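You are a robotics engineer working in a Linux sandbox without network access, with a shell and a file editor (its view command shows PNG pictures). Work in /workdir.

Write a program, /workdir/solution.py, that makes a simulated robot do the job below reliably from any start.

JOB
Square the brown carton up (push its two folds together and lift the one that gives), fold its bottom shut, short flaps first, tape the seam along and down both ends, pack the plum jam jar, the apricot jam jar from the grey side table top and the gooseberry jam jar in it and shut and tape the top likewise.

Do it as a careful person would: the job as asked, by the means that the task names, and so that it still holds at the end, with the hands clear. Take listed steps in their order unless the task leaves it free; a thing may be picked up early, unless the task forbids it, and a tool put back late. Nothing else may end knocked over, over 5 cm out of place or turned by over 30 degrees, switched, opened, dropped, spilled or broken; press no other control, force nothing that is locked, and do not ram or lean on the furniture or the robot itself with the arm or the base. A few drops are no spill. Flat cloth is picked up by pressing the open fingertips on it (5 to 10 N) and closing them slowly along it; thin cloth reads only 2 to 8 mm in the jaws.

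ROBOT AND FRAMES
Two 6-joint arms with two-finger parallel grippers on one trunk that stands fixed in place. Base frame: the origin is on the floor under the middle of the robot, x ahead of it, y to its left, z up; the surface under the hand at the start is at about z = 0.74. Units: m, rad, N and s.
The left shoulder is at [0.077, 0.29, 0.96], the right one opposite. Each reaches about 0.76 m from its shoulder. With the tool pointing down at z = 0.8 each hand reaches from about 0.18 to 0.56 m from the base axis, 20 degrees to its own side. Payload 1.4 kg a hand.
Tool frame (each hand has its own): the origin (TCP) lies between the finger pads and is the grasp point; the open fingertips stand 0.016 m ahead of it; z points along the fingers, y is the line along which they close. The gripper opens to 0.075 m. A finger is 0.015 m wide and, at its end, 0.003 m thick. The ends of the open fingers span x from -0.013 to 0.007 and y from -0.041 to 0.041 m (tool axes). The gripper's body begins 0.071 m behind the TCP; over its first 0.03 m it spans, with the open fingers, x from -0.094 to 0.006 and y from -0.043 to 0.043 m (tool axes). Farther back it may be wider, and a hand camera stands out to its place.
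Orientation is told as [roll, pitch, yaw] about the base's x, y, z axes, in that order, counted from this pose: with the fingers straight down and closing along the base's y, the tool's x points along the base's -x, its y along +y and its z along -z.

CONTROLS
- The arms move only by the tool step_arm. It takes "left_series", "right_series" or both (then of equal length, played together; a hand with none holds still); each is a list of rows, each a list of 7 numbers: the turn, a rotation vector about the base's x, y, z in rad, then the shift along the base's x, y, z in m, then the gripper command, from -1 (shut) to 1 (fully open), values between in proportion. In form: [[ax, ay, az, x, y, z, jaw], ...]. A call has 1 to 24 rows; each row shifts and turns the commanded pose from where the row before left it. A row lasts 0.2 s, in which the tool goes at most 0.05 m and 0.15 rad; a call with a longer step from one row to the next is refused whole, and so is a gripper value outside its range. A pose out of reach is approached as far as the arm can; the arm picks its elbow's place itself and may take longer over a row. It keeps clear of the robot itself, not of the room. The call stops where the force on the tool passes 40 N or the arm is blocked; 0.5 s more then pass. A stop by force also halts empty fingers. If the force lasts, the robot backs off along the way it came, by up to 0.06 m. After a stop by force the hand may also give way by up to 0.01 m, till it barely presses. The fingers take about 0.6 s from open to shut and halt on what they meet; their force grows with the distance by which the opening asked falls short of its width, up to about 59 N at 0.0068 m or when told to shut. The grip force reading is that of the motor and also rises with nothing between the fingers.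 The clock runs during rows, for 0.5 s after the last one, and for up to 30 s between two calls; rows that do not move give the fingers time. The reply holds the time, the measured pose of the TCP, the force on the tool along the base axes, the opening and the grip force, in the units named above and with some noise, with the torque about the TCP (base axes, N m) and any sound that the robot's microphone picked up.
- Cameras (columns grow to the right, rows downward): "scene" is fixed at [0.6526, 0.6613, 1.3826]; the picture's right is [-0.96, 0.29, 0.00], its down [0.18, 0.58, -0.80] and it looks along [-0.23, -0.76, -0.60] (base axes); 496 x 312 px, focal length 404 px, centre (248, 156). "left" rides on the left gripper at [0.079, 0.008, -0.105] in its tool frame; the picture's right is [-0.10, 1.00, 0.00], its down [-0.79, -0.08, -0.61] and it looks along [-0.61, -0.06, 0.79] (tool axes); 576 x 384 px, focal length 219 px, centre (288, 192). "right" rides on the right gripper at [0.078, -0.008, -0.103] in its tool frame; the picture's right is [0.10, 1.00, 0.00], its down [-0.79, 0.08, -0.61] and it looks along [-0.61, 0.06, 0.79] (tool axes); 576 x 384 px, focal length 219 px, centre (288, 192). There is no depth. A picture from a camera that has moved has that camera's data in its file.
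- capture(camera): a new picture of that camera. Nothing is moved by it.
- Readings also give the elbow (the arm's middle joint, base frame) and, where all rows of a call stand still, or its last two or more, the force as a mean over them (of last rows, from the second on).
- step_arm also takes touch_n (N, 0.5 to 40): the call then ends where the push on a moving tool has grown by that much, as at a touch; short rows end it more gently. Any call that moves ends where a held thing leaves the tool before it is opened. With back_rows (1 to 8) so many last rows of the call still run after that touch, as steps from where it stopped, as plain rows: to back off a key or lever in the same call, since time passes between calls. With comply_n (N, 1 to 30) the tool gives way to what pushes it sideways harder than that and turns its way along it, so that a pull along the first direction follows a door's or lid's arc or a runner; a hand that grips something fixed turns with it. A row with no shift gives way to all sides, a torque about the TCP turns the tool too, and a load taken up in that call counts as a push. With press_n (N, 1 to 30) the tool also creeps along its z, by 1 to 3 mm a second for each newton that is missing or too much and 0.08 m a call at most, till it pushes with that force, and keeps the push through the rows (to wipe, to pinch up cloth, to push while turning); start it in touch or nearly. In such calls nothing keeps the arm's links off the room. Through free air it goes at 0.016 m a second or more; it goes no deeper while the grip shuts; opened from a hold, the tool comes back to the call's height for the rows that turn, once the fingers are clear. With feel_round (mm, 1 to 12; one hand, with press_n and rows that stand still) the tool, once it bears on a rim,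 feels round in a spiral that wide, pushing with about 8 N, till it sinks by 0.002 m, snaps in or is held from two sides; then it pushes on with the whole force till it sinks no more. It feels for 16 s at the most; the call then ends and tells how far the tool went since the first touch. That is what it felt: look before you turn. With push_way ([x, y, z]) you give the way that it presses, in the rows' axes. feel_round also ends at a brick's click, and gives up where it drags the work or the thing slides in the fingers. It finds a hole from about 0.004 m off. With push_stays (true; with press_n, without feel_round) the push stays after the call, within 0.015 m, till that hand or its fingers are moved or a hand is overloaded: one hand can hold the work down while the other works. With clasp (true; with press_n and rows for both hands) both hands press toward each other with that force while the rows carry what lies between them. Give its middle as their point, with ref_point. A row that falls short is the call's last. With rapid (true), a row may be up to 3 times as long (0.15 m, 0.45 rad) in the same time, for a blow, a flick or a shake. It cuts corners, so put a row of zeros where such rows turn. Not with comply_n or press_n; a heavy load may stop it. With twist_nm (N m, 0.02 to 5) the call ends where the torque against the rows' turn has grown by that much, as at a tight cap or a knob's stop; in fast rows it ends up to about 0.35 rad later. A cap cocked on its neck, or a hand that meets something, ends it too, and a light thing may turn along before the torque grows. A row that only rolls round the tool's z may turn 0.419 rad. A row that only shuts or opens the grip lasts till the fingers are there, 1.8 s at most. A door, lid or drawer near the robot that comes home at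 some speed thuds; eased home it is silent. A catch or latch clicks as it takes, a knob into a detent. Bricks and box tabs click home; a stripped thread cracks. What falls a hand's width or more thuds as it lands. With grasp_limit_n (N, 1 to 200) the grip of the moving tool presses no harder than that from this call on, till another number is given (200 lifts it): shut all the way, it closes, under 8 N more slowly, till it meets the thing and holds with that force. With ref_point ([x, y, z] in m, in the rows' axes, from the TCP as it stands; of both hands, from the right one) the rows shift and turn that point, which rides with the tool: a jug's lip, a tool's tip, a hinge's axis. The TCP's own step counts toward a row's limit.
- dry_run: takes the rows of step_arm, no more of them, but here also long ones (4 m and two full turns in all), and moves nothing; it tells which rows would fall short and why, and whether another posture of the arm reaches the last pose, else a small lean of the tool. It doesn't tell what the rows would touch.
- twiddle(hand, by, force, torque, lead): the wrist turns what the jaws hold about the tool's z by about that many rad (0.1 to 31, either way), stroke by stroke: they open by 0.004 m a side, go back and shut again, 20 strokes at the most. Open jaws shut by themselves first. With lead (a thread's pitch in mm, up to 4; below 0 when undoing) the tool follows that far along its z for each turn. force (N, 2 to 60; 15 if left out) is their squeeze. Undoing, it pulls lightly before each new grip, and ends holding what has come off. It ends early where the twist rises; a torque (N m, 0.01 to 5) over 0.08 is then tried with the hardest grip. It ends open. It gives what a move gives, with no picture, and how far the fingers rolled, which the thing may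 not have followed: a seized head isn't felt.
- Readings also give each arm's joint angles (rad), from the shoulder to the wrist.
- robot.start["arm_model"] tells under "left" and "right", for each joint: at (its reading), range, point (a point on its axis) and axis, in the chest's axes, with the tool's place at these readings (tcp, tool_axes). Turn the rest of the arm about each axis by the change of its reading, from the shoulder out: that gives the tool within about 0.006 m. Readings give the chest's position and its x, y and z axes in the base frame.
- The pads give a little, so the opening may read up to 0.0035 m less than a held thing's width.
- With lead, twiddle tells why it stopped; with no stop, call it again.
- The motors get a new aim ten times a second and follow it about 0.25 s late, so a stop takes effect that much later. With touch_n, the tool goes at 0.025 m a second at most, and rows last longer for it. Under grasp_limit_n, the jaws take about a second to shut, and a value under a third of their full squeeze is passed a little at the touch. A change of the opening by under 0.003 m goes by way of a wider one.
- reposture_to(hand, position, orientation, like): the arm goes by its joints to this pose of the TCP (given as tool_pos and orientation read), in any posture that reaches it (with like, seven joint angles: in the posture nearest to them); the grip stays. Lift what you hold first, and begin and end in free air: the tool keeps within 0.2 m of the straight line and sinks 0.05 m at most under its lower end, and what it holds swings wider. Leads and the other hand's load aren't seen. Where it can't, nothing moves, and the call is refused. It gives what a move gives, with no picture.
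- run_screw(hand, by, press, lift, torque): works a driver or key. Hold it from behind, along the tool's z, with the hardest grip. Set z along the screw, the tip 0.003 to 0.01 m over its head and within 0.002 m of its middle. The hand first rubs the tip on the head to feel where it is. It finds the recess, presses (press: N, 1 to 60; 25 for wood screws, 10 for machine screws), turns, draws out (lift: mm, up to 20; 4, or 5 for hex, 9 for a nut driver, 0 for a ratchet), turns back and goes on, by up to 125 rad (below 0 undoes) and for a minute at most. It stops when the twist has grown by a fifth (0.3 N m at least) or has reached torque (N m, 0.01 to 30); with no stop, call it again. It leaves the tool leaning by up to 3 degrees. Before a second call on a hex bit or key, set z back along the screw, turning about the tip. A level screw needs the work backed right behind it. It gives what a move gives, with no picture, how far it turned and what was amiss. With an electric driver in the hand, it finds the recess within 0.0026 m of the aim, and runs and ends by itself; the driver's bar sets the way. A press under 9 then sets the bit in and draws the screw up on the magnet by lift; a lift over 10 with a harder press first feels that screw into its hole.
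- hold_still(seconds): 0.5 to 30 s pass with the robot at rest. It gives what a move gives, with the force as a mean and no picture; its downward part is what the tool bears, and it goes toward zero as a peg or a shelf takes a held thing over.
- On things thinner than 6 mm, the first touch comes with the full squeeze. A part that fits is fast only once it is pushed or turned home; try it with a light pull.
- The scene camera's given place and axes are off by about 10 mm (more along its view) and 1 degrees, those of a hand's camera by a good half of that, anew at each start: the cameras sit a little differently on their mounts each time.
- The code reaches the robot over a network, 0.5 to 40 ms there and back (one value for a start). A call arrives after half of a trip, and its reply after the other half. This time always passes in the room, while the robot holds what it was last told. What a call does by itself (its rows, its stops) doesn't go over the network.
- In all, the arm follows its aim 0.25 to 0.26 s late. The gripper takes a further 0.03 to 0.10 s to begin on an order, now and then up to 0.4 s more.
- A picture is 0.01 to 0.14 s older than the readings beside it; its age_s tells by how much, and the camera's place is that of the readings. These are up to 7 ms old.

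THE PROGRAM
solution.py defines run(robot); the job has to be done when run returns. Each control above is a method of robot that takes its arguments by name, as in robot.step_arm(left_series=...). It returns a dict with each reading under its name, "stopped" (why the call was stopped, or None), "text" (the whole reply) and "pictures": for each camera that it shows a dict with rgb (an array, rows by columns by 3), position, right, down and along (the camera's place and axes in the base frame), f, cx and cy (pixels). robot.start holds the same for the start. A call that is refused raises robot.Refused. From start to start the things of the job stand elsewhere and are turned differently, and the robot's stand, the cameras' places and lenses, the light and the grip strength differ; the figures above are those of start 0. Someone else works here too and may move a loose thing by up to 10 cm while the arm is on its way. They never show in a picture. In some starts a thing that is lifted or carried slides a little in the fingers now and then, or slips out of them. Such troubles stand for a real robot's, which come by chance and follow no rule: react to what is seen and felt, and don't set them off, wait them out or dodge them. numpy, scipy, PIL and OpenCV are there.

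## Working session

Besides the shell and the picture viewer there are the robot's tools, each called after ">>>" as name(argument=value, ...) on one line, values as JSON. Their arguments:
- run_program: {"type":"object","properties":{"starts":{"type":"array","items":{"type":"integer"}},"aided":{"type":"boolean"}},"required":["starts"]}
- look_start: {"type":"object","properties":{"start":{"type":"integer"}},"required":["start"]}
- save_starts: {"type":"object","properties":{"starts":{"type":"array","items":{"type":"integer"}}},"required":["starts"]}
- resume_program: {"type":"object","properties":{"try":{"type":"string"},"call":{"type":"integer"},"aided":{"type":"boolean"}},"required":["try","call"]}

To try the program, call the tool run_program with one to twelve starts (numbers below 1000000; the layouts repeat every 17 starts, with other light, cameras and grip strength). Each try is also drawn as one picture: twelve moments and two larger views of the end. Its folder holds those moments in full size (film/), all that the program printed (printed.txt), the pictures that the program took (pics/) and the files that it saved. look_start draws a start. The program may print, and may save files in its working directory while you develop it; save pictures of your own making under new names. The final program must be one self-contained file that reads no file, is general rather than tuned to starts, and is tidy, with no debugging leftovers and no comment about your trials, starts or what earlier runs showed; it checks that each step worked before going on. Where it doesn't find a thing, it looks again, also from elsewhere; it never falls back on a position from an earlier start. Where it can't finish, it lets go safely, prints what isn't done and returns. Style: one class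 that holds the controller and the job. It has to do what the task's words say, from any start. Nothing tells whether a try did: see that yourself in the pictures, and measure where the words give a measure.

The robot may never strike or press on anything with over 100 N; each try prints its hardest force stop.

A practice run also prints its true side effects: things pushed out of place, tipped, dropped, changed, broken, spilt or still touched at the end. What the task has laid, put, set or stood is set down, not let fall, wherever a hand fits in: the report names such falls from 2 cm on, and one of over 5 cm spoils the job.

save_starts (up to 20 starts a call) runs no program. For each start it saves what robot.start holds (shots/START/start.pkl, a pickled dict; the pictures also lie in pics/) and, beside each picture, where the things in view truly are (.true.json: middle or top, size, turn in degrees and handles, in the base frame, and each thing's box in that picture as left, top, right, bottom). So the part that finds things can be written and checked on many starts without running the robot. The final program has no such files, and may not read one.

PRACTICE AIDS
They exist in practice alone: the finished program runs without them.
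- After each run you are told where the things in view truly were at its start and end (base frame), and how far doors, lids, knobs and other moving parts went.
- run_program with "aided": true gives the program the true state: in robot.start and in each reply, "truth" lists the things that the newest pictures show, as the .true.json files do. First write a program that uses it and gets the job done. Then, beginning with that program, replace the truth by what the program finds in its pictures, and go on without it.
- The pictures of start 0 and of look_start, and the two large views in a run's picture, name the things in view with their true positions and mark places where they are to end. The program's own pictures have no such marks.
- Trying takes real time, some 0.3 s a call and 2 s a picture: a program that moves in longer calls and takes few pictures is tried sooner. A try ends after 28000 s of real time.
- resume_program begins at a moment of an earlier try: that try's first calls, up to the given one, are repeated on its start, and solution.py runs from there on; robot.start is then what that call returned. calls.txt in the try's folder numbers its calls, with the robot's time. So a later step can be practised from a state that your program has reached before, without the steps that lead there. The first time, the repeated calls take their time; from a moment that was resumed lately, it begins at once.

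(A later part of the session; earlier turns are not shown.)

```bash
cd /workdir; cat src/c_motion.py
```

```text
class Unfinished(Exception):
    """A step of the job could not be done."""


class Slipped(Unfinished):
    """A thing is not where the hand had it or went for it."""


class CartonPacker:
    """Squares, tapes, packs and shuts the carton with two soft arms, their cameras and a tape gun."""

    def __init__(self, robot):
        self.robot = robot
        self.reply = robot.start
        self.random = np.random.default_rng(0)
        self.errors = {h: ERROR_MEAN.copy() for h in HANDS}
        self.sent = {h: self.read_pose(h) for h in HANDS}
        self.aim = {h: self.joints(h) for h in HANDS}
        self.jaw = {h: 1.0 for h in HANDS}
        self.slack = {h: np.zeros(6) for h in HANDS}
        self.trim = {h: np.zeros(6) for h in HANDS}
        self.push = {h: np.zeros(3) for h in HANDS}
        self.held = {h: None for h in HANDS}
        self.mount, self.lens, self.heard = {}, {}, set()
        for h in HANDS:
            (p, R), view = self.read_pose(h), self.raw_view(robot.start, h)
            self.mount[h] = R.T @ (view['place'] - p), R.T @ view['axes']
            self.lens[h] = {key: view[key] for key in ('name', 'f', 'centre')}
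        self.obstacles, self.gun, self.jars, self.strip, self.station = {}, None, {}, None, None
        self.origin, self.axes, self.opening, self.flaps, self.square = None, None, FLAT, {}, False

    # ------------------------------------------------------------ readings

    def read_pose(self, hand):
        R = Rotation.from_euler('xyz', self.reply[hand + '_orientation']).as_matrix() @ np.diag([-1.0, 1, -1])
        return np.array(self.reply[hand + '_tool_pos'], float), R

    def joints(self, hand):
        return solve_arm(hand, *self.read_pose(hand))

    def pose(self, hand):
        return true_pose(hand, self.joints(hand), self.errors[hand])

    def aimed(self, hand):
        return true_pose(hand, self.aim[hand], self.errors[hand])

    def posture(self, hand, p, R):
        return readings_for(hand, p, R, self.errors[hand])

    def width(self, hand):
        return self.reply[hand + '_width']

    def working_point(self, hand):
        return (self.held[hand] or {}).get('point', TIP)

    def load_torque(self, hand, q):
        held = self.held[hand]
        return joint_torque(hand, q, held['weight'] * UP, held['middle']) if held else np.zeros(6)

    def lag(self, hand, point=None):
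        """How far a point of the hand is from its aim."""
        (p, R), (goal, G), point = self.pose(hand), self.aimed(hand), self.working_point(hand) if point is None else point
        return goal + G @ point - p - R @ point

    def exerted(self, hand, point=None):
        """The force that the hand exerts at a point, from how far its joints give."""
        q, point = self.joints(hand), self.working_point(hand) if point is None else point
        give = solve_arm(hand, *self.sent[hand]) - q - self.slack[hand] * FRICTION - self.load_torque(hand, q) / STIFFNESS
        levers = np.array([joint_torque(hand, q, axis, point) for axis in np.eye(3)]).T
        noise = STIFFNESS * FRICTION
        return np.linalg.lstsq(levers / noise[:, None], give * STIFFNESS / noise, rcond=None)[0]

    # ------------------------------------------------------------ moving

    def command(self, hand, q, push):
        """The pose to ask for so that the soft joints come to q, given friction, load and push."""
        torque = joint_torque(hand, q, push, self.working_point(hand)) + self.load_torque(hand, q)
        q, give = q + self.slack[hand] * FRICTION + self.trim[hand], torque / STIFFNESS
        p, R = chain(hand, np.array([q, q + give]))[:2]
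        q = q + give / max(1, np.linalg.norm(p[1] - p[0]) / 0.092, np.linalg.norm(rotvec(R[1] @ R[0].T)) / 0.3)
        return chain(hand, np.clip(q, LIMITS[:, 0] + 0.002, LIMITS[:, 1] - 0.002))[:2]

    def play(self, tracks, jaws=None, pushes=None):
        """Take the hands through postures, one a row, while their pushes change evenly to the given ones."""
        start, goals, count = dict(self.push), {h: [] for h in HANDS}, max(map(len, tracks.values()))
        self.jaw.update(jaws or {})
        self.push.update(pushes or {})
        for h in HANDS:
            for i, q in enumerate(tracks.get(h, [self.aim[h]] * count)):
                step, self.aim[h] = q - self.aim[h], q
                self.slack[h] = np.clip(self.slack[h] + step / 0.002, -1, 1)
                self.trim[h] = self.trim[h] * np.exp(-np.abs(step) / 0.15)
                goals[h].append(self.command(h, q, start[h] + (self.push[h] - start[h]) * (i + 1) / count))
        try:
            self.send(goals)
        except Unfinished:
            for h in tracks:
                self.aim[h], self.slack[h], self.trim[h], self.push[h] = self.joints(h), np.zeros(6), np.zeros(6), np.zeros(3)
            raise

    def send(self, goals):
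        """Ask for the poses in turn. A flap that slips from between open fingers stops a call, but not the move."""
        while goals['left']:
            rows, steps = {h: [] for h in HANDS}, 0
            while len(rows['left']) < 24 and steps < len(goals['left']):
                legs = {h: (rotvec(goals[h][steps][1] @ self.sent[h][1].T), goals[h][steps][0] - self.sent[h][0]) for h in HANDS}
                parts = int(max(max(np.linalg.norm(a) / 0.148, np.linalg.norm(d) / 0.049) for a, d in legs.values())) + 1
                for h, (a, d) in legs.items():
                    rows[h].append([float(x) for x in (*a / parts, *d / parts, self.jaw[h])])
                    self.sent[h] = self.sent[h][0] + d / parts, turn(a / parts) @ self.sent[h][1]
                steps += parts == 1
            self.reply = self.robot.step_arm(left_series=rows['left'], right_series=rows['right'])
            self.heard.update(re.findall(r'\w+', ' '.join(re.findall(r'heard: (.*)', self.reply['text']))))
            why = self.reply['stopped'] or ('out of reach' if 'out of reach' in self.reply['text'] else None)
            if why:
                self.sent = {h: self.read_pose(h) for h in HANDS}
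                slipped = re.search(r'row (\d+) \((\w+) hand\): the held thing left', why)
                if not slipped:
                    raise Unfinished(f'a move was cut short: {why}')
                if self.held[slipped[2]]:
                    raise Slipped(f'the {self.let_go(slipped[2])} slipped out of the fingers')
                steps = min(steps, int(slipped[1])) - 1
            goals = {h: poses[max(steps, 0):] for h, poses in goals.items()}

    def go(self, step=0.02, swing=0.1, jaws=None, pushes=None, rest=0, **paths):
        """Move one hand or both along straight pieces through their lists of poses (p, R)."""
        tracks = {h: [] for h in paths}
        now = {h: self.aimed(h) for h in paths}
        for poses in zip(*paths.values()):
            legs = {h: (p - now[h][0], rotvec(R @ now[h][1].T)) for h, (p, R) in zip(paths, poses)}
            count = int(max(max(np.linalg.norm(d) / step, np.linalg.norm(a) / swing) for d, a in legs.values())) + 1
            share = np.arange(1, count + 1)[:, None] / count
            for (h, (d, a)), pose in zip(legs.items(), poses):
                tracks[h] += list(self.posture(h, now[h][0] + share * d, turn(share * a) @ now[h][1]))
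                now[h] = pose
        for h, track in tracks.items():
            if joint_margin(np.array(track)).min() < -0.05:
                raise Unfinished(f'the {h} arm does not reach that far')
            track += track[-1:] * rest
        self.play(tracks, jaws, pushes)

    def shift(self, hand, by, **options):
        p, R = self.aimed(hand)
        self.go(**{hand: [(p + by, R)]}, **options)

    def stay(self, rows=1, jaws=None, pushes=None):
        hands = list({**(jaws or {}), **(pushes or {})}) or HANDS
        self.play({h: [self.aim[h]] * rows for h in hands}, jaws, pushes)

    def settle(self, *hands, within=0.001, tries=4):
        """Work off what the joints' friction leaves of the way."""
        for _ in range(tries):
            late = [h for h in hands if np.linalg.norm(self.pose(h)[0] - self.aimed(h)[0]) > within]
            if not late:
                return
            for h in late:
                miss = self.aim[h] - self.joints(h)
                way = np.where(np.abs(miss) > 0.001, np.sign(miss), 0)
                onward = way * self.slack[h] > 0.9
                self.trim[h] = np.clip(self.trim[h] + np.where(onward, miss, 0.3 * miss), -0.05, 0.05)
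                self.slack[h] = np.where(way == 0, self.slack[h], way)
            self.play({h: [self.aim[h]] for h in late})

    def take_up(self, hand, name, weight, middle, point, balls):
        """Count a gripped thing as part of the hand; its middle, working point and balls are given in tool axes."""
        self.held[hand] = {'name': name, 'weight': weight, 'middle': middle, 'point': point, 'balls': np.reshape(balls, (-1, 4)),
                           'rest': self.aimed(hand), 'obstacle': self.obstacles.pop(name, None)}

    def let_go(self, hand):
        """Count a held thing as back where it was taken. Returns its name."""
        held, self.held[hand] = self.held[hand], None
        if held['obstacle']:
            self.obstacles[held['name']] = held['obstacle']
        return held['name']

    def release(self, hand, width):
        self.let_go(hand)
        self.stay(2, jaws={hand: -1.0})
        self.stay(4, jaws={hand: jaw_for(width)})

    def put_back(self, hand):
        p, R = self.held[hand]['rest']
        self.travel(hand, p + 0.05 * UP, R)
        self.go(**{hand: [(p + 0.001 * UP, R)]}, step=0.006)
        self.release(hand, min(self.width(hand) + 0.032, 0.075))
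        self.shift(hand, 0.06 * UP)

    def withdraw(self, hand):
        """Stop pushing, let go of what is pinched and draw the hand out of the thick of things."""
        self.aim[hand], self.trim[hand] = self.joints(hand), np.zeros(6)
        pinching = self.jaw[hand] == -1 and self.width(hand) > 0.001 and not self.held[hand]
        self.stay(4, jaws={hand: jaw_for(min(self.width(hand) + 0.03, 0.075))} if pinching else None, pushes={hand: np.zeros(3)})
        p, R = self.aimed(hand)
        ways = np.array([back * -R[:, 2] + up * UP for back, up in product((0, 0.02, 0.04), (0.005, 0.025, 0.045))])
        q = self.posture(hand, p + ways[:, None] * vec(0.5, 1)[:, None], np.broadcast_to(R, (len(ways), 2, 3, 3)))
        score = np.minimum(self.room(hand, q), 0.03).sum(1) + 0.1 * np.linalg.norm(ways, axis=1) - (joint_margin(q).min(1) < 0)
        if score.max() > -0.5:
            self.shift(hand, ways[score.argmax()], step=0.008)

    # ------------------------------------------------------------ keeping clear

    def balls(self, hand, q, width=None):
        """Centres and radii of balls round the forearm, the hand and what it holds."""
        width = self.width(hand) if width is None else width
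        p, R = true_pose(hand, q, self.errors[hand])
        points = chain(hand, q + self.errors[hand][:6])[2]
        shape = hand_balls(hand, width)
        shape = np.vstack([[(-0.003, s * (width / 2 + 0.002), 0.007, 0.009) for s in (-1, 1)], shape])
        if self.held[hand]:
            shape = np.vstack([shape, self.held[hand]['balls']])
        elbow, knuckle, wrist = (points[..., i, None, :] for i in (2, 3, 4))
        arm = [elbow + np.linspace(0, 1, 6)[:, None] * (knuckle - elbow), (knuckle + wrist) / 2]
        centres = np.concatenate([p[..., None, :] + shape[:, :3] @ np.swapaxes(R, -1, -2)] + arm, -2)
        return centres, np.r_[shape[:, 3], [0.04] * 6, 0.045]

    def carton_distance(self, P, flaps=None):
        Q, panels = (P - self.origin) @ self.axes, carton_panels(self.opening, {**self.flaps, **(flaps or {})})
        return np.minimum.reduce([box_distance((Q - origin) @ axes, low, high) for origin, axes, low, high in panels.values()])

    def robot_distance(self, P, hand):
        """Distance from the trunk and from one arm."""
        centres, sizes = self.balls(hand, self.aim[hand])
        square = np.sum(P * P, -1)[..., None] - 2 * P @ centres.T + np.sum(centres ** 2, -1)
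        return np.minimum(trunk_distance(P) + 0.01, (np.sqrt(np.maximum(square, 0)) - sizes).min(-1) - 0.01)

    def gaps(self, hand, q, width=None, ignore=(), other=None, tips=True, flaps=None):
        """The free room round the arm at each posture, by obstacle. The other arm and the flaps may be given as they will be."""
        P, radii = self.balls(hand, q, width)
        if not tips:
            P, radii = P[..., 2:, :], radii[2:]
        room = {'table': P[..., 2] - TABLE, 'trunk': trunk_distance(P)}
        room.update({name: distance(P) for name, distance in self.obstacles.items() if name not in ignore})
        if self.origin is not None and 'carton' not in ignore:
            room['carton'] = self.carton_distance(P, flaps)
        if 'arm' not in ignore:
            centres, sizes = self.balls(OTHER[hand], self.aim[OTHER[hand]] if other is None else other)
            square = np.sum(P * P, -1)[..., None] - 2 * P @ np.swapaxes(centres, -1, -2) + np.sum(centres ** 2, -1)[..., None, :]
            sizes = sizes + 0.025 * (sizes > 0.039)
            room['arm'] = (np.sqrt(np.maximum(square, 0)) - sizes).min(-1) - 0.008 - 0.025 * (radii > 0.039)
        return {name: (distance - radii).min(-1) for name, distance in room.items()}

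    def room(self, hand, q, **options):
        return np.minimum.reduce(list(self.gaps(hand, q, **options).values()))

    def route(self, hand, goal, width, ignore=()):
        """Postures that lead to the goal through free air, or None. Two trees of ways grow till they meet."""
        start = self.aim[hand]
        ends = self.gaps(hand, np.array([start, goal]), width, ignore)

        def advance(a, b, wanted):
            q = np.linspace(a, b, int(np.abs(b - a).max() / 0.04) + 2)
            near = [np.abs(q - end).max(1) * 2 * wanted - 0.002 for end in (start, goal)]
            free = np.all([gap >= np.minimum(wanted, np.minimum(ends[name][0] + near[0], ends[name][1] + near[1]))
                           for name, gap in self.gaps(hand, q, width, ignore).items()], 0)
            return b if free.all() else q[max(free.argmin() - 2, 0)]

        def grow(tree, target, wanted):
            way = min(tree, key=lambda way: np.abs(way[-1] - target).max())
            reached = advance(way[-1], target, wanted)
            if np.abs(reached - way[-1]).max() > 0.05:
                tree.append(way + [reached])
            return way + [reached]

        def shorten(way, wanted):
            way = way[:1] + [q for a, b in zip(way, way[1:]) for q in np.linspace(a, b, int(np.abs(b - a).max() / 0.2) + 2)[1:]]
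            stops = [0]
            while stops[-1] < len(way) - 1:
                stops.append(next(k for k in range(len(way) - 1, stops[-1], -1)
                                  if k == stops[-1] + 1 or advance(way[stops[-1]], way[k], wanted) is way[k]))
            return [way[k] for k in stops]

        trees, target = [[[start]], [[goal]]], start
        for attempt in range(3000):
            side, wanted, spread = attempt % 2, 0.025 if attempt < 200 else 0.012 if attempt < 1000 else 0.006, self.random.uniform(0.1, 0.7)
            if attempt:
                base = trees[side][self.random.integers(len(trees[side]))][-1]
                target = base + self.random.uniform(0, 0.5) * ((goal, start)[side] - base)
                p = true_pose(hand, target, self.errors[hand])[0] + spread * (self.random.normal(size=3) * 0.12 + 0.2 * UP)
                target = self.posture(hand, p, true_pose(hand, target + 0.4 * spread * self.random.normal(size=6), self.errors[hand])[1])
                if joint_margin(target) < 0.03 or p[2] > 1.1:
                    continue
            out = grow(trees[side], target, wanted)
            back = grow(trees[1 - side], out[-1], wanted)
            if back[-1] is out[-1]:
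                way = (out + back[-2::-1])[::1 - 2 * side]
                for _ in range(4 if attempt else 0):
                    way = shorten(way, wanted)[::-1]
                return way[1:]
        return None

    def travel(self, hand, p, R, jaw=None, ignore=()):
        """Bring a hand to a pose through free air."""
        jaw = self.jaw[hand] if jaw is None else jaw
        if jaw < self.jaw[hand] - 0.6:
            self.stay(2, jaws={hand: jaw})
        width = self.width(hand) if self.held[hand] else max(self.width(hand), (jaw + 1) * 0.0375)
        stops = self.route(hand, self.posture(hand, p, R), width, ignore)
        if stops is None:
            raise Unfinished(f'the {hand} arm finds no free way')
        track, pace = [], 0.07 if self.held[hand] else 0.1
        for a, b in zip([self.aim[hand]] + stops, stops):
            track += list(np.linspace(a, b, int(np.abs(b - a).max() / pace) + 2)[1:])
        if len(track) > 2:
            track[-1:] = [0.35 * track[-2] + 0.65 * track[-1], 0.1 * track[-2] + 0.9 * track[-1], track[-1]]
        self.play({hand: track}, {hand: jaw})

    def best(self, hand, p, R, cost, width=0.0, enough=0.02, **options):
        """Of candidates (rows), each a series of poses (columns), the one with most reach and room at least cost:
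        its score and its number, which is None if there is none."""
        q = self.posture(hand, p, np.broadcast_to(R, p.shape + (3,)))
        margin = joint_margin(q).min(1)
        score = 2 * np.minimum(margin, 0.3) - cost
        order = [i for i in np.argsort(-score) if margin[i] > 0.03]
        best = (-np.inf, None)
        for first in range(0, len(order), 100):
            batch = np.array(order[first:first + 100])
            if score[batch[0]] + 1 < best[0]:
                break
            room = self.room(hand, q[batch], width=width, **options).min(1)
            total = np.where(room > -0.003, score[batch] + np.where(room > 0, np.minimum(room / enough, 1), 500 * room - 1), -np.inf)
            best = max(best, (total.max(), batch[total.argmax()]), key=lambda b: b[0])
        return best

    def choose(self, what, *candidates, **options):
        i = self.best(*candidates, **options)[1]
        if i is None:
            raise Unfinished(f'{what} is out of reach')
        return i

    def park(self, hand):
        self.travel(hand, vec(0.27, -0.42 * SIDE[hand], 0.99), frame(-UP, x=-X))

    # ------------------------------------------------------------ looking

    @staticmethod
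    def raw_view(reply, name):
        picture = reply['pictures'][name]
        left, _, right = np.linalg.svd(np.column_stack([picture[k] for k in ('right', 'down', 'along')]))
        return {'name': name, 'rgb': np.asarray(picture['rgb']), 'place': np.array(picture['position'], float),
                'axes': left @ right, 'f': picture['f'], 'centre': vec(picture['cx'], picture['cy'])}

    def placed(self, view, errors):
        """The view with its camera where it truly is, given its arm's errors."""
        p, R = true_pose(view['name'], view['q'], errors)
        place, axes = self.mount[view['name']]
        return {**view, 'place': p + R @ (place + errors[6:9]), 'axes': R @ turn(errors[9:12]) @ axes,
                'f': view['lens'] * (1 + errors[22])}

    def look(self, name):
        if name in HANDS:
            self.play({name: [self.aim[name]]})
        view = coloured(self.raw_view(self.robot.capture(camera=name), name))
        if name not in HANDS:
            return view
        place, axes = self.mount[name]
        R = view['axes'] @ axes.T
        view.update(q=solve_arm(name, view['place'] - R @ place, R), width=self.width(name), lens=view['f'])
        return self.placed(view, self.errors[name])

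    def viewpoints(self, hand, target, distances, count=3000, steep=0.5):
        """Tool poses, in reach and in free air, from which the hand's camera has the target in its clear half."""
        draw = self.random.uniform
        R = leaning(draw(-np.pi, np.pi, count), 1.4 * np.sqrt(draw(0, 1, count)), draw(-np.pi, np.pi, count))
        sight = spin(R, unit(np.stack([draw(-0.35, -0.15, count), draw(-0.3, 0.3, count), np.ones(count)], 1)))
        p = target - sight * draw(*distances, count)[:, None] - R @ self.mount[hand][0]
        q = self.posture(hand, p, R)
        good = np.nonzero((joint_margin(q) > 0.12) & (sight[:, 2] < -steep))[0][:count // 12]
        good = good[self.room(hand, q[good], width=0.075) > 0.03]
        return p[good], R[good], q[good]

    def flat_edges(self, view, origin, axes, reach):
        """Marks of the flat carton that show in a view: their numbers, where they show and their normals."""
        points, outward, slot = flat_marks()
        pixels, normals = edge_normals(view, origin + points @ axes.T, np.cross(UP, outward) @ axes.T, outward @ axes.T)
        found, drop = steepest_drop(view['warm'], pixels, normals, reach)
        inside, outside = sample(view['warm'], found - 2 * normals), sample(view['grey'], found + 3.5 * normals)
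        good = in_sight(view, pixels) & (drop > 0.12 * inside) & (inside > 35) & np.where(slot, reach < 4, outside > 70)
        return np.nonzero(good)[0], (found - 0.55 * normals)[good], normals[good]

    def calibrate(self, views, reaches=(24, 12, 6, 3, 2)):
        """Fit both arms' errors and the flat carton's place to views of the carton and of the fingertips."""
        points = flat_marks()[0]
        tips = {h: fingertip_pixels([v for v in views if v['name'] == h]) for h in HANDS}
        apexes = np.array([(0.006, -0.0391, 0.016), (0.006, 0.0391, 0.016)])
        mean, spread = np.r_[ERROR_MEAN, ERROR_MEAN, 0, 0, 0], np.r_[ERROR_SPREAD, ERROR_SPREAD, 0.03, 0.03, 0.1]

        def unpack(z):
            x = mean + z * spread
            return {'left': x[:23], 'right': x[23:46]}, self.origin + np.r_[x[46:48], 0], turn(x[48] * UP) @ self.axes

        def misses(z, marks):
            errors, origin, axes = unpack(z)
            return [np.sum((project(self.placed(v, errors[v['name']]), origin + points[i] @ axes.T) - at) * n, 1)
                    for v, (i, at, n) in zip(views, marks)]

        def residuals(z, marks, scale):
            errors, parts = unpack(z)[0], [z, 0.35 * softened(np.concatenate(misses(z, marks)), scale)]
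            for h in HANDS:
                view = self.placed(next(v for v in views if v['name'] == h), errors[h])
                p, R = true_pose(h, view['q'], errors[h])
                if tips[h] is not None:
                    parts.append((project(view, p + apexes @ R.T) - tips[h]).ravel() / 0.3)
            return np.concatenate(parts)

        z = np.zeros(len(mean))
        for reach in reaches:
            errors, origin, axes = unpack(z)
            marks = [self.flat_edges(self.placed(v, errors[v['name']]), origin, axes, reach) for v in views]
            z = least_squares(residuals, z, args=(marks, max(0.5, reach / 6)), max_nfev=6).x
        agreeing = [np.sum(np.abs(m) < 1) for m in misses(z, marks)]
        self.errors, self.origin, self.axes = unpack(z)
        return agreeing

    def survey(self, hand, count):
        """Views of the flat carton from postures as unlike as can be."""
        p, R, q = self.viewpoints(hand, self.origin - 0.07 * self.axes[:, 0], (0.22, 0.36), count=6000)
        taken = [self.aim[hand]]
        for _ in range(count):
            taken.append(q[np.linalg.norm((q[:, None] - taken) * (2, 2, 2, 1.5, 1.5, 0.7), axis=2).min(1).argmax()])
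        views = []
        for goal in sorted(taken[1:], key=lambda g: g[5]):
            self.travel(hand, *true_pose(hand, goal, self.errors[hand]), jaw=1.0)
            views.append(self.look(hand))
        return views

    def look_at(self, hand, points, earlier=(), facing=None):
        """A view of some points from a handy place that shows most of them, and not as the earlier views do."""
        target = points.mean(0)
        size = np.linalg.norm(points - target, axis=1).max()
        p, R, q = self.viewpoints(hand, target, (0.19 + 0.5 * size, 0.27 + size), count=6000)
        if not len(q):
            return self.look(hand)
        place = p + R @ self.mount[hand][0]
        view = {**self.lens[hand], 'place': place[:, None], 'axes': R @ self.mount[hand][1], 'width': self.width(hand)}
        lines = place[:, None] + np.linspace(0.1, 0.9, 7)[:, None, None, None] * (points - place[:, None])
        seen = in_sight(view, project(view, points)) & (self.robot_distance(lines, OTHER[hand]) > 0).all(0)
        score = seen.mean(1) - 0.08 * np.linalg.norm(q - self.aim[hand], axis=1)
        for other in earlier:
            score -= np.maximum(unit(place - target) @ unit(other['place'] - target) - 0.6, 0)
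        if facing is not None:
            score += 3 * np.minimum(unit(place - target) @ facing, 0.5)
        self.travel(hand, p[score.argmax()], R[score.argmax()])
        return self.look(hand)

    def drag(self, what, point, by, angle, force, width, pinch=False):
        """Slide a thing under two fingertips. If they pinch a knob on it, they can also turn it."""
        R = leaning(*grid(np.arange(-np.pi, np.pi, 0.15), [0.0] if pinch else (0.0, 0.25, 0.5), [0.0]))
        share = vec(0, 0, 0.5, 1, 1)[:, None]
        turns = turn(share * angle * UP) @ R[:, None]
        p = point + share * by + vec(0.035, 0, 0, 0, 0.035)[:, None] * UP - turns @ TIP
        plans = {h: self.best(h, p, turns, 3 * (1 + R[:, 2, 2]), width, tips=False, ignore=[what, 'arm']) for h in HANDS}
        hand = max(plans, key=lambda h: plans[h][0])
        if plans[hand][1] is None:
            raise Unfinished(f'the {what} is out of reach')
        path = list(zip(p[plans[hand][1]], turns[plans[hand][1]])); print('drag',what,hand,f(by,3),'%.2f'%angle,'score %.2f'%plans[hand][0])
        self.park(OTHER[hand])
        self.travel(hand, *path[0], jaw=jaw_for(width))
        (self.confirm_gun if pinch else self.confirm_carton)(hand)
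        self.go(**{hand: path[1:2]}, step=0.006)
        self.stay(2, pushes={hand: -force * UP}); self.show(hand)
        self.stay(6 if pinch else 2, jaws={hand: -1.0} if pinch else None, pushes={hand: force * (0.4 * unit(by) - UP)}); self.show(hand)
        self.go(**{hand: path[2:4]}, step=0.006, swing=0.04, rest=1); self.show(hand)
        self.stay(4 if pinch else 2, jaws={hand: jaw_for(width)}, pushes={hand: np.zeros(3)})
        self.go(**{hand: path[4:]}, step=0.012)
```

```bash
cd /workdir; cat src/ca_sight.py src/d_carton.py
```

```text
    # ------------------------------------------------------------ finding things

    def spot_flat(self, views):
        """Search the table for the flat carton, a tan sheet with something else all round. Tells whether it showed."""
        x, y, angle = grid(np.arange(0.1, 0.75, 0.02), np.arange(-0.55, 0.55, 0.02), np.arange(0, 2.8, 0.14))
        middles, axes = np.column_stack([x, y, TABLE + 0 * x]), turn(angle[:, None] * UP) * (1, -1, 1)
        sheet = np.transpose(grid(np.linspace(-0.155, 0.155, 6), np.linspace(-0.103, 0.103, 4), [0.01]))
        beside = np.vstack([np.transpose(grid(np.linspace(-0.15, 0.15, 4), (-0.135, 0.135), [0.0])),
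                            np.transpose(grid((-0.187, 0.187), np.linspace(-0.1, 0.1, 3), [0.0]))])
        inner, outer = (sum(votes(v, 'card', middles[:, None] + marks @ np.swapaxes(axes, 1, 2)) for v in views) for marks in (sheet, beside))
        i = np.argmax(inner - 0.7 * outer)
        self.origin, self.axes, self.opening = middles[i] + 0.07 * axes[i, :, 0], axes[i], FLAT; print('spot flat %.2f %.2f'%(inner[i],outer[i]))
        return inner[i] > 0.4 and outer[i] < 0 and self.fit_carton(views) > 0.85

    def spot_leaflet(self, views):
        """Search behind the flat carton for the leaflet, by its drawings. Tells whether it showed."""
        def match(feet, angles):
            axes = np.swapaxes(turn(angles[..., None] * UP), -1, -2)
            return sum(votes(v, 'card', feet[..., None, :] + DRAWINGS @ axes)
                       - 0.7 * votes(v, 'card', feet[..., None, :] + PAPER @ axes) for v in views)

        along, behind, angle = grid(np.arange(-0.35, 0.25, 0.015), np.arange(0.08, 0.36, 0.015), np.arange(-0.6, 0.61, 0.08))
        feet, angle = self.origin + np.column_stack([along, behind, 0 * along]) @ self.axes.T, angle + bearing(-self.axes[:, 0])
        i = match(feet, angle).argmax()
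        score, x = climb(lambda x: match(feet[i] + np.r_[x[:2], 0], angle[i] + x[2]), vec(0.01, 0.01, 0.05), self.random, 0.1)
        self.note_leaflet(feet[i] + np.r_[x[:2], 0], turn((angle[i] + x[2]) * UP)); print('spot leaflet %.2f'%score)
        return score > 0.7

    def spot_edge(self, views):
        """Find the table's near edge: the line before the leaflet at which the pale top ends in most views."""
        foot, axes = self.leaflet
        depth, slope = grid(np.arange(0.26, 0.46, 0.002), np.arange(-0.1, 0.101, 0.01))
        x, score = np.linspace(-0.45, 0.3, 50), 0
        lines = foot + x[:, None] * axes[:, 0] + (slope[:, None] * x - depth[:, None])[..., None] * axes[:, 1]
        for view in views:
            pixels = np.array([project(view, lines + side * axes[:, 1]) for side in (0.003, -0.003)])
            grey, strength = sample(view['grey'], pixels) + 1, sample(view['strength'], pixels)
            plain = in_sight(view, pixels).all(0) & (grey[0] > 80) & (grey[1] > 55) & (strength[0] < 0.16)
            score += (plain * np.minimum(np.abs(np.log(grey[0] / grey[1])) + strength[1] - strength[0], 0.2)).mean(1)
        i = score.argmax(); print('edge %.3f %.2f %.2f'%(depth[i],slope[i],score[i]))
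        A = turn(slope[i] * UP) @ axes
        self.note_edge(foot - depth[i] * axes[:, 1] - 0.39 * A[:, 0], A)

    def find_counter(self):
        """Find the counter's face: of the lines along it that show from all sides, the nearest."""
        corner, axes = self.edge
        top = corner + (COUNTER - TABLE) * UP
        back, slope = grid(np.arange(0, 0.14, 0.002), np.arange(-0.06, 0.061, 0.015))
        y, views, scores = np.linspace(-0.05, -0.25, 40), [], []
        lines = top + (slope[:, None] * y - back[:, None])[..., None] * axes[:, 0] + y[:, None] * axes[:, 1]
        for _ in range(3):
            views.append(self.look_at('left', disc(top + axes @ vec(-0.06, -0.12, 0), 0.1, 8), views))
            pixels = np.array([project(views[-1], lines + side * axes[:, 0]) for side in (-0.003, 0.003)])
            grey, strength = sample(views[-1]['grey'], pixels) + 1, sample(views[-1]['strength'], pixels)
            plain = in_sight(views[-1], pixels).all(0) & (grey[0] > 80)
            scores.append((plain * np.minimum(np.abs(np.log(grey[0] / grey[1])) + np.abs(strength[1] - strength[0]), 0.2)).mean(1))
        score = np.median(scores, 0); print('counter',f(np.max(scores,1),2),'%.2f'%score.max(),back[score.argmax()])
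        if score.max() > 0.08:
            self.note_edge(corner - back[score > 0.8 * score.max()].min() * axes[:, 0], axes)

    def spot_gun(self, views):
        """Search the table for the tape gun, by its red hub and handle. Tells whether it showed."""
        x, y = grid(np.arange(-0.1, 0.8, 0.008), np.arange(-0.8, 0.8, 0.008))
        hubs = np.column_stack([x, y, GUN_LEVEL + 0.025 + 0 * x])
        hubs = hubs[np.abs(((hubs - self.leaflet[0]) @ self.leaflet[1])[:, 1] + 0.12) < 0.27]
        red = sum(votes(v, 'red', hubs[:, None] + disc(0, 0.024, 8)) for v in views)
        orange = sum(votes(v, 'apricot', hubs[:, None] + disc(0, 0.046, 8)) for v in views)
        hub = hubs[np.minimum(red, 2 * orange).argmax()]
        axes = turn(np.arange(0, 2 * np.pi, 0.08)[:, None] * UP)
        middles = hub - axes @ ROLL - 0.025 * UP
        handles = middles[:, None] + np.linspace((-0.14, -0.018, 0.012), (-0.035, -0.018, 0.012), 8) @ np.swapaxes(axes, 1, 2)
        i = sum(np.maximum(votes(v, 'red', handles), 0) for v in views).argmax()

        def placed(x):
            A = turn(x[2] * UP) @ axes[i]
            return hub + np.r_[x[:2], -0.025] - A @ ROLL, A

        def parts(x):
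            middle, A = placed(x)
            return [middle + part @ A.T for part in RED_PARTS]

        x = climb(lambda x: covered(views, 'red', parts(x)), vec(0.006, 0.006, 0.06), self.random)[1]
        sure = [agreement(views, 'red', [part]) for part in parts(x)]; self.sure=sure
        if sure[0] > 0.75:
            self.note_gun(*placed(x))
        return min(sure) > 0.75

    def spot_jar(self, name, views):
        """Search the table for a standing jar: a yellow lid over jam of its colour. Tells whether it showed."""
        x, y = grid(*[np.arange(-0.8, 0.8, 0.007)] * 2)
        feet = self.leaflet[0] + np.column_stack([x, y, 0 * x])[np.abs(y + 0.12) < 0.27] @ self.leaflet[1].T
        for other in set(self.jars) - {name}:
            feet = feet[np.linalg.norm(feet - self.jars[other], axis=1) > 0.035]
        lid = sum(votes(v, 'lid', feet[:, None] + disc((JAR_HEIGHT - 0.002) * UP, 0.017, 8)) for v in views)
        feet, lid = feet[lid > 0.4], lid[lid > 0.4]
        jam = np.array([agreement(views, name, [np.vstack([disc(foot + z * UP, JAR_RADIUS, 8) for z in (0, 0.05)])]) for foot in feet])
        jam = np.minimum(jam, 0.3) + 0.12 * (np.linalg.norm(feet - self.jars.get(name, 0), axis=1) < 0.025)
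        if max(jam, default=0) < 0.1:
            return False
        foot = feet[np.argmax(lid * jam)]; self.sure=(lid[np.argmax(lid*jam)],max(jam))
        shape = np.vstack([disc(z * UP, LID_RADIUS, 24) for z in (JAR_HEIGHT - LID_HEIGHT, JAR_HEIGHT)])
        glancing = [v for v in views if unit(v['place'] - foot - JAR_HEIGHT * UP)[2] < 0.35]

        def score(by):
            return covered(views, 'lid', [foot + by + shape]) - covered(glancing, 'lid', [foot + by + shape[24:]]) - 2e6 * by[2] ** 2

        by = climb(score, vec(0.006, 0.006, 0.003), self.random)[1]
        self.agree=agreement(views, 'lid', [foot + by + shape])
        if agreement(views, 'lid', [foot + by + shape]) < 0.6:
            return False
        self.note_jar(name, foot + by)
        return True

    def unmasked(self, view):
        """The view without the word of the pixels that may show the counter, whose wood has the card's colour."""
        corner, axes = self.edge
        image, place = evidence(view, 'card'), (view['place'] - corner) @ axes
        way = rays(view, np.dstack(np.meshgrid(*map(np.arange, image.shape[::-1])))) @ axes
        hit = place + way * (-place[0] / np.minimum(way[..., :1], -1e-6))
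        image[(hit[..., 1] < 0.02) & (np.abs(hit[..., 2] + 0.3) < 0.47) & (way[..., 0] < 0)] = 0
        return view

    def fit_carton(self, views):
        """Fit the carton's place, its squareness and, if it stands, its upper flaps to views. Returns how well they agree."""
        middle, axes, opening, flaps = self.middle(), self.axes, self.opening, dict(self.flaps)
        free = [(wall, 'top' if axes[2, 1] > 0 else 'bottom') for wall in WALLS] if abs(axes[2, 1]) > 0.7 else []

        def pieces(x):
            self.opening = opening + x[3] if min(opening, opening + x[3]) > 0.12 else FLAT
            self.flaps.update({name: min(flaps.get(name, 0.0) + change, np.pi / 2) for name, change in zip(free, x[4:])})
            self.axes, self.origin = turn(x[2] * UP) @ axes, np.zeros(3)
            corners = self.corners()
            self.origin = np.r_[(middle - self.middle())[:2] + x[:2], TABLE - corners[:, 2].min()]
            return (self.origin + corners).reshape(-1, 8, 3)

        def score(x):
            return covered(views, 'card', pieces(x)) - KF * np.abs(x[4:]).sum() - self.square * KO * np.log1p(((self.opening - SQUARE) / 0.03) ** 2)

        x, steps = np.zeros(4 + len(free)), vec(0.012, 0.012, 0.08, 0.08, *[0.2] * len(free))
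        x[:4] = climb(lambda pose: score(np.r_[pose, x[4:]]), steps[:4], self.random, 0.15)[1]
        for k, name in enumerate(free, 4):
            x = max([x] + [np.r_[x[:k], a - flaps.get(name, 0.0), x[k + 1:]] for a in np.arange(-0.35, 1.6, 0.12)], key=score)
        x = x + climb(lambda more: score(x + more), 0.4 * steps, self.random, 0.06)[1]
        return agreement(views, 'card', pieces(x))

    def spot_carton(self, views):
        """Find the carton near where it should be, else lying in any way within a hand's length. Tells whether it showed."""
        origin, axes, opening, flaps, middle = self.origin, self.axes, self.opening, dict(self.flaps), self.middle()
        sure = self.fit_carton(views); print('     fit %.3f'%sure)
        if sure > 0.92:
            return True
        ways = [(s * axis, opening) for axis in axes.T for s in (1, -1)] if self.square else [(UP, a) for a in (FLAT, 0.4, 0.9, 1.5)]
        x, y, angle = grid(*[np.arange(-0.12, 0.121, 0.03)] * 2, np.arange(-1.5, 1.6, 0.3) if self.square else (-0.5, -0.25, 0, 0.25, 0.5))
        shifts, turns, fits = np.column_stack([x, y, 0 * x]) + middle, turn(angle[:, None] * UP), []
        for up, self.opening in ways:
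            self.flaps, self.origin = dict(flaps), np.zeros(3)
            self.axes = turn(np.arccos(np.clip(up[2], -1, 1)) * unit(np.cross(up + 1e-6 * axes[:, 0], UP))) @ axes
            corners = self.corners() - self.middle()
            shifts[:, 2] = TABLE - corners[:, 2].min()
            hull = corners[ConvexHull(corners).vertices]
            i = np.argmax([covered(views, 'card', [shift + hull @ M.T]) for shift, M in zip(shifts, turns)])
            self.origin, self.axes = shifts[i] - turns[i] @ self.middle(), turns[i] @ self.axes
            sure = self.fit_carton(views)
            fits.append((covered(views, 'card', self.corners().reshape(-1, 8, 3)) * (sure > 0.92), self.origin, self.axes, self.opening, self.flaps)); print('     class',f(up),'%.2f %.3f %d'%(self.opening,sure,fits[-1][0]))
        score, *state = max(fits, key=lambda fit: fit[0])
        self.origin, self.axes, self.opening, self.flaps = state if score > 0 else (origin, axes, opening, flaps)
        return score > 0

    def seek(self, what, spot, marks, hands):
        """Look for a thing where it should be; failing that, from other places and with the scene camera."""
        views = []
        for hand in hands * (6 // len(hands)):
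            if len(views) == 4:
                spot([self.look('scene')])
            wider = 0.06 * disc(0, 1, 4)[:, None] * (len(views) >= 2)
            views.append(self.look_at(hand, np.vstack(marks() + wider), views[-3:]))
            if len(views) >= len(hands) and spot(views[-2:]):
                return
        raise Unfinished(f'{what} is not to be seen')

    def refind_carton(self, hands=HANDS):
        self.seek('the carton', self.spot_carton, lambda: self.corners()[::5], hands)

    def refind_gun(self):
        self.seek('the tape gun', self.spot_gun, lambda: self.gun[0] + GUN_BALLS[:, :3] @ self.gun[1].T, ('right',))

    def refind_jar(self, name, hand):
        """Look for a jar, first from where the hand is. Returns how far it is from where it was."""
        was = self.jars.get(name, self.leaflet[0] + self.leaflet[1] @ vec(-0.35, -0.18, 0))
        if not self.spot_jar(name, [self.look(hand)]):
            self.seek(f'the {name} jar', lambda views: self.spot_jar(name, views),
                      lambda: disc(self.jars.get(name, was) + 0.03 * UP, 0.08, 6), (hand, OTHER[hand]))
        return np.linalg.norm((self.jars[name] - was)[:2])

    def confirm(self, what, hand, colour, pieces, strays):
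        """Make sure, just before the touch, that a thing has not been moved."""
        view = self.look(hand)
        values = evidence(view, colour)[outline(view, pieces) > 0]; print('     confirm',what,hand,len(values),'%.2f'%(np.sum(values<-0.5)/(np.sum(np.abs(values)>0.5)+200)))
        if np.sum(values < -0.5) > strays * (np.sum(np.abs(values) > 0.5) + 200):
            raise Slipped(f'{what} is not where it was')

    def confirm_carton(self, hand):
        self.confirm('the carton', hand, 'card', self.corners().reshape(-1, 8, 3), 0.2)

    def confirm_gun(self, hand):
        self.confirm('the tape gun', hand, 'red', [self.gun[0] + part @ self.gun[1].T for part in RED_PARTS], 0.4)

    def find_things(self):
        """Find the carton and the leaflet roughly, calibrate the arms on the carton, then find all things well."""
        self.origin, self.obstacles = None, {'unseen': lambda P: P[..., 2] - TABLE - 0.18}
        views = [coloured(self.raw_view(self.robot.start, 'scene'))] if self.reply is self.robot.start else [self.look('scene')]
        for hand, side in product(HANDS * 2, (-0.2, 0.2)):
            if any(self.spot_flat([v]) for v in views[::-1]) and any(self.spot_leaflet([v]) for v in views[::-1]):
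                break
            self.origin = None
            self.park(OTHER[hand])
            views += [self.look_at(hand, disc(vec(0.45, side, TABLE), 0.2, 8), views), self.look('scene')]
        else:
            self.origin = None
            raise Unfinished('the carton and its leaflet are not to be seen')
        self.obstacles['unseen'] = lambda P: np.minimum(P[..., 2] - TABLE - 0.065, self.obstacles['leaflet'](P) - 0.02)
        self.park('left')
        close = []
        for hand in ('right', 'left'):
            close += self.survey(hand, 8)
            self.park(hand)
        agreeing = np.reshape(self.calibrate(close), (2, -1)); print('calib',f(agreeing[0]),f(agreeing[1]))
        if np.sort(agreeing)[:, 2].min() < 40:
            raise Unfinished('the views of the flat carton do not agree')
        close = [self.placed(view, self.errors[view['name']]) for view in close]
        self.spot_leaflet(close)
        self.spot_edge(close)
        views = [views[0], self.look('scene')]
        if not any(self.spot_gun(some) for some in (close, views)) and self.gun is None:
            self.note_gun(self.leaflet[0] + self.leaflet[1] @ vec(0.33, -0.15, GUN_LEVEL - TABLE), self.leaflet[1])
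        for name in JARS:
            if not any(self.spot_jar(name, some) for some in (close, views)):
                self.refind_jar(name, 'left')
        self.refind_gun()
        self.find_counter()
        self.park('left')
        del self.obstacles['unseen']

    # ------------------------------------------------------------ squaring and turning the carton

    def at(self, *local):
        return self.origin + self.axes @ vec(*local)

    def feel(self, hand, p, R, point):
        """Press lightly on what lies at a pose. Returns how much higher it is than thought."""
        self.go(**{hand: [(p + 0.005 * UP, R)]}, step=0.008)
        self.go(**{hand: [(p - 0.001 * UP, R)]}, step=0.002, pushes={hand: -3 * UP}, rest=1)
        high = -self.lag(hand, point)[2] - 0.001
        self.go(**{hand: [(p + (high + 0.005) * UP, R)]}, step=0.003, pushes={hand: np.zeros(3)}); print('feel',hand,'%.1f'%(high*1000))
        return np.clip(high, -0.006, 0.008)

    def plan_hook(self, angles, other):
        """Poses at which the lower right finger comes to the free fold and has it at each angle, and that fingertip."""
        u, v = self.axes[:, 0], self.axes[:, 1]
        radii = np.interp(angles, np.radians([20, 60]), [0.135, 0.122])
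        arc = np.stack([-LONG / 2 - radii * np.cos(angles) - CARD * np.sin(angles), 0 * angles,
                        CARD + radii * np.sin(angles) - CARD * np.cos(angles)], 1)
        arc = np.vstack([arc[0] + (-0.02, 0, 0.035), arc[0] + (-0.02, 0, -0.003), arc])
        azimuth, tilt, roll, across = grid(bearing(u) + np.arange(-0.6, 0.61, 0.1), np.arange(0.3, 1.0, 0.05),
                                           (-np.pi / 2, np.pi / 2), (-0.02, -0.01, 0, 0.01))
        R = leaning(azimuth, tilt, roll)
        tip = TIP - np.sign(R[:, 2, 1, None]) * Y * 0.0315
        offset = across[:, None] * v - 0.01 * np.abs(R[:, :, 0] @ u)[:, None] * u - spin(R, tip)
        hook = self.origin + arc @ self.axes.T + offset[:, None]
        cost = 0.8 * np.abs(azimuth - bearing(u)) + 2 * np.abs(tilt - 0.4) + 10 * np.abs(across + 0.02)
        i = self.choose('the free fold', 'right', hook, R[:, None], cost, width=0.06, tips=False, ignore=['carton'],
                        enough=0.015, other=other)
        print('hook',azimuth[i]-bearing(u),tilt[i],across[i])
        return hook[i], R[i], tip[i]

    def plan_pin(self):
        """The pose at which the shut left fingertips touch the edge of the upper short flap."""
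        v = self.axes[:, 1]
        azimuth, tilt, roll = grid(bearing(v) + np.arange(-0.3, 0.31, 0.05), np.arange(0.55, 1.0, 0.05), (-np.pi / 2, np.pi / 2))
        R = leaning(azimuth, tilt, roll)
        edge = self.at(-0.02, -0.114, 0.008) - (np.abs(v @ R[:, :, :2]) @ (0.01, 0.003))[:, None] * v - R @ TIP
        i = self.choose('the lower flap', 'left', edge[:, None] + np.array([0.03 * UP + 0.012 * v, -0.009 * v, 0.012 * v]), R[:, None],
                        2 * np.abs(azimuth - bearing(v)) + 2 * tilt, tips=False, ignore=['carton', 'arm'], enough=0.003)
        print('pin',azimuth[i]-bearing(v),tilt[i])
        return edge[i], R[i]

    def pin_lower_layer(self, edge, R):
        """Set the left fingertips on the narrow strip of the lower flap that the upper one leaves bare."""
        v = self.axes[:, 1]
        if self.opening > FLAT:
            self.travel('left', edge - 0.015 * v + 0.02 * UP, R, jaw=-1.0)
            self.go(left=[(edge - 0.008 * v + 0.002 * UP, R), (edge + 0.004 * v + 0.002 * UP, R), (edge + 0.004 * v - 0.004 * UP, R)], step=0.004)
            return
        self.travel('left', edge + 0.014 * v + 0.03 * UP, R, jaw=-1.0)
        self.confirm_carton('left')
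        edge = edge + self.feel('left', edge + 0.014 * v + 0.0052 * UP, R, TIP) * UP
        for _ in range(3):
            self.go(left=[(edge - 0.01 * v + 0.011 * UP, R), (edge - 0.01 * v, R)], step=0.005)
            self.settle('left', within=0.0007, tries=3); self.show('left')
            self.go(left=[(edge + 0.004 * v, R)], step=0.002)
            self.settle('left', tries=2); self.show('left')
            self.go(left=[(edge + 0.0055 * v - 0.004 * UP, R)], step=0.0015); self.show('left')
            self.stay(4, pushes={'left': -7 * UP + 0.7 * v}); self.show('left'); self.spy('left')
            sunk = 0.004 + self.lag('left')[2]; print('sunk',sunk)
            if 0 < sunk < 0.0048:
                return
            self.stay(2, pushes={'left': np.zeros(3)})
            self.shift('left', 0.012 * UP - 0.003 * v, step=0.004)
            edge = edge + 0.004 * v
        raise Slipped('the lower flap could not be held')

    def push_fold(self):
        """Hold the lower layer, lift the free fold and push it toward the other one, so far that it springs back to square."""
        u, v, pin = self.axes[:, 0], self.axes[:, 1], self.plan_pin()
        shares = vec(0, 0, 0.025, 0.05, 0.08, 0.11, 0.15, 0.22, 0.33, 0.44, 0.55, 0.66, 0.78, 0.89, 1)
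        angles = self.opening + (np.radians(135) - self.opening) * shares
        hook, R, tip = self.plan_hook(angles, self.posture('left', *pin)); show=lambda:(self.show('right',pt=tip),self.show('left'))
        self.travel('right', hook[0], R, jaw=0.6)
        self.confirm_carton('right')
        if self.opening == FLAT:
            hook = hook + self.feel('right', hook[1], R, tip) * UP
        self.go(right=[(hook[1] + 0.003 * UP, R)], step=0.005)
        self.settle('right', tries=2)
        self.pin_lower_layer(*pin)
        self.stay(4, pushes={'left': -14 * UP + v})
        self.go(right=[(hook[2], R)], step=0.003)
        slid = 0.0
        for p, angle in zip(hook[2:], angles):
            force = np.interp(angle, np.radians([20, 35, 60, 90]), [5.0, 4.0, 2.5, 1.5])
            self.go(right=[(p + slid * u, R)], step=0.004 + 0.003 * angle, rest=int(angle < 0.4),
                    pushes={'right': force * (u - (angle > 1.5) * UP), 'left': -14 * UP + v - 0.3 * force * u}); show()
            if angle < 0.4:
                slid -= self.lag('right', tip) @ u; print('slid %.1f'%(slid*1000))
            if 0.2<angle<0.25 or 0.5<angle<0.6: self.spy('left')
            if slid > 0.025:
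                break
        else:
            self.robot.hold_still(seconds=20)
            self.go(right=[(p + slid * u, R) for p in hook[-2:1 + np.searchsorted(angles, 1.4):-1]], step=0.015, pushes={'right': np.zeros(3)})
            self.opening = np.pi / 2
        self.shift('right', -0.04 * u + 0.02 * UP, pushes={'right': np.zeros(3)})
        self.stay(2, pushes={'left': np.zeros(3)})
        self.shift('left', -0.03 * v + 0.02 * UP, step=0.008)

    def square_up(self):
        if self.opening == FLAT:
            self.place_flat(); self.ck('placed')
        if self.opening < np.radians(82):
            self.push_fold()
            self.refind_carton(); self.ck('opened')
        if self.opening < np.radians(82):
            raise Unfinished('the carton sprang back')
        self.square = True

    def middle(self):
        return self.at(-SHORT / 2 * np.cos(self.opening), 0, CARD + SHORT / 2 * np.sin(self.opening))

    def panel(self, name):
        """Middle of a flap's crease (or of a wall), and the directions along, outward and to its inner face."""
        origin, axes = carton_panels(self.opening, self.flaps)[name][:2]
        return self.at(*origin), self.axes @ axes

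    def corners(self):
        return self.origin + np.vstack(carton_pieces(self.opening, self.flaps)) @ self.axes.T

    def flap_grips(self, hand, name):
        """Poses at which the fingers can pinch a flap by its edge, and their costs."""
        crease, axes = self.panel(name)
        along, out, inner = axes.T
        askew, flip, aside = (a[:, None] for a in grid(np.arange(-0.9, 0.91, 0.1), (-1, 1), (-0.03, 0, 0.03)))
        p, R = crease + 0.055 * out + aside * along, frame(np.tan(askew) * along - out, y=flip * inner)
        shape = hand_balls(hand, 0.056)
        free = (self.carton_distance(p[:, None] + shape[:, :3] @ np.swapaxes(R, 1, 2)) - shape[:, 3]).min(1) > 0.003
        return p[free], R[free], (0.5 * np.abs(askew) + 3 * np.abs(aside))[free, 0]

    def carry_carton(self, end, spot, direction):
        """Take the carton by a flap of one end and stand it with that end up, at a spot, its long side in a direction."""
        middle, corners = self.middle(), self.corners()
        out = self.axes[:, 1] * (1 if end == 'top' else -1)
        rise = np.arccos(np.clip(out[2], -1, 1)) * unit(np.cross(out, UP))
        risen = vec(0, 0.25, 0.5, 0.75, 1, 1, 1)[:, None]
        lift = vec(0, 0.012, 0.025, 0.03, 0.03, 0.02, 0) * (1 if out[2] < 0.7 else 0.5)
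        nearest = (direction - bearing(turn(rise) @ self.axes[:, 0]) + np.pi / 2) % np.pi - np.pi / 2
        holds = [(wall, 0.0) for wall in WALLS]
        if abs(out[2]) < 0.5:
            holds += product([max(WALLS, key=lambda wall: self.panel(wall)[0][2])], (0.15, 0.3, 0.45, 0.6))
        plans = []
        for yaw, moved in product((nearest, nearest - np.sign(nearest) * np.pi), (vec(0, 0, 0, 0.2, 0.6, 1, 1), vec(0, 0.1, 0.4, 0.7, 0.9, 1, 1))):
            M = turn(moved[:, None] * yaw * UP) @ turn(risen * rise)
            swung = (corners - middle) @ np.swapaxes(M, 1, 2)
            centres = middle + moved[:, None] * (vec(*spot[:2], 0) - middle)
            centres[:, 2] = TABLE + lift - swung[..., 2].min(1)
            squeeze = min([0.015] + [distance(centres[1:, None] + swung[1:]).min() for distance in self.obstacles.values()])
            for hand, (wall, ahead) in product(HANDS, holds):
                p, R, cost = self.flap_grips(hand, (wall, end))
                places, turns = centres + spin(M, p[:, None] - middle), M @ R[:, None]
                ends = places[:, [0, -1]] - 0.042 * turns[:, [0, -1]][..., 2]
                backed = eased(hand, ends, turns[:, [0, -1]])
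                backed[:, 0], turns[:, 0] = (turn(ahead * unit(rise)) @ a[:, 0] for a in (backed, turns))
                places = np.concatenate([ends[:, :1], places, ends[:, 1:]], 1)
                turns = np.concatenate([backed[:, :1], turns, backed[:, 1:]], 1)
                score, i = self.best(hand, places, turns, cost + 0.2 * abs(yaw) + 0.4 * (wall in WALLS[1::2])
                                     + 2 * ahead - 30 * squeeze, 0.05, ignore=['carton', 'arm'])
                if i is not None:
                    plans.append((score, hand, list(zip(places[i], turns[i])), M[-1], centres[-1], (wall, ahead, yaw, moved[2], cost[i], squeeze)))
        if not plans:
            raise Unfinished('no flap to carry the carton by is in reach')
        score, hand, path, M, centre, why = max(plans, key=lambda plan: plan[0]); print('carry',hand,'%.2f'%score,why[0],f(np.array(why[1:]),3))
        self.park(OTHER[hand])
        self.travel(hand, *path[0], jaw=0.5)
        self.confirm_carton(hand)
        self.go(**{hand: path[1:2]}, step=0.01)
        self.stay(6, jaws={hand: -1.0}); self.show(hand)
        if self.width(hand) < 0.0005:
            raise Slipped('the fingers missed the flap')
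        self.take_up(hand, 'carton', 0.0, TIP, TIP, [])
        self.go(**{hand: path[2:-2]}, step=0.012, swing=0.06)
        self.go(**{hand: path[-2:-1]}, step=0.005)
        self.release(hand, 0.056)
        self.origin, self.axes = centre + M @ (self.origin - middle), M @ self.axes
        self.go(**{hand: path[-1:]}, step=0.01)

    def turn_over(self):
        """Lift the carton between two fingertips on its long sides, below and beside its centre of gravity,
        so that it swings most of the way round, and roll it down onto its bottom."""
        top, way = self.seam()
        across, spot = np.cross(way, UP), vec(*top[:2], TABLE)
        stages = np.array([(0.04, 0.046, 0.018, 0), (0.04, 0.046, 0, 0), (0.065, 0.202, 0, 0.5), (0.065, 0.186, 0, 0.5),
                           (0.015, 0.181, 0, 0.75), (-0.04, 0.155, 0, 1), (-0.045, 0.122, 0, 1), (-0.045, 0.122, 0.022, 1)])
        pivots = spot + stages[:, :1] * way + stages[:, 1:2] * UP
        paths, other, toward = {}, None, {'left': -across, 'right': across}
        for hand in HANDS:
            R = leaning(*grid(np.arange(-np.pi, np.pi, 0.15), np.arange(0.5, 1.5, 0.1), np.arange(-np.pi, np.pi, np.pi / 6)))
            shape = hand_balls(hand, 0)
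            R = R[(((shape[:, :3] - TIP) @ np.swapaxes(R, 1, 2)) @ toward[hand] + shape[:, 3]).max(1) < -0.004]
            k, rolled = grid(np.arange(len(R)), (0, -0.3, 0.3, -0.6, 0.6))
            R = turn(rolled[:, None, None] * stages[:, 3:] * across) @ R[k, None]
            off = SHORT / 2 + CARD + 0.008 * np.abs(R[..., 0] @ across) + stages[:, 2]
            p = pivots - off[..., None] * toward[hand] - R @ TIP
            cost = np.abs(R[:, 0, :, 2] @ toward[hand] - 0.75) + 2 * np.abs(np.abs(R[:, 0, :, 0] @ across) - 0.3) + np.abs(rolled)
            i = self.choose('a long wall', hand, p, R, cost, ignore=['carton'] + ['arm'] * (other is None), other=other)
            paths[hand], other = list(zip(p[i], R[i])), self.posture(hand, p[i], R[i]); print('tip',hand,rolled[i],f(R[i,0,:,2]@np.column_stack([way,across,UP]),2),f(R[i,0,:,1]@np.column_stack([way,across,UP]),2))
        for hand in HANDS:
            self.travel(hand, *paths[hand][0], jaw=-1.0)
        self.confirm_carton('right')
        self.go(**{h: paths[h][1:2] for h in HANDS}, step=0.006)
        self.settle(*HANDS, within=0.003, tries=2)
        self.stay(4, pushes={h: 4 * toward[h] for h in HANDS}); self.show(*HANDS)
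        self.go(**{h: paths[h][2:3] for h in HANDS}, step=0.008, rest=5); self.show(*HANDS); self.spy('left')
        self.go(**{h: paths[h][3:-1] for h in HANDS}, step=0.006, rest=1); self.show(*HANDS); self.spy('left')
        self.stay(2, pushes={h: np.zeros(3) for h in HANDS})
        self.go(**{h: paths[h][-1:] for h in HANDS}, step=0.008)
        M = turn(np.pi * across)
        self.origin, self.axes = spot + M @ (self.origin - top), M @ self.axes
```

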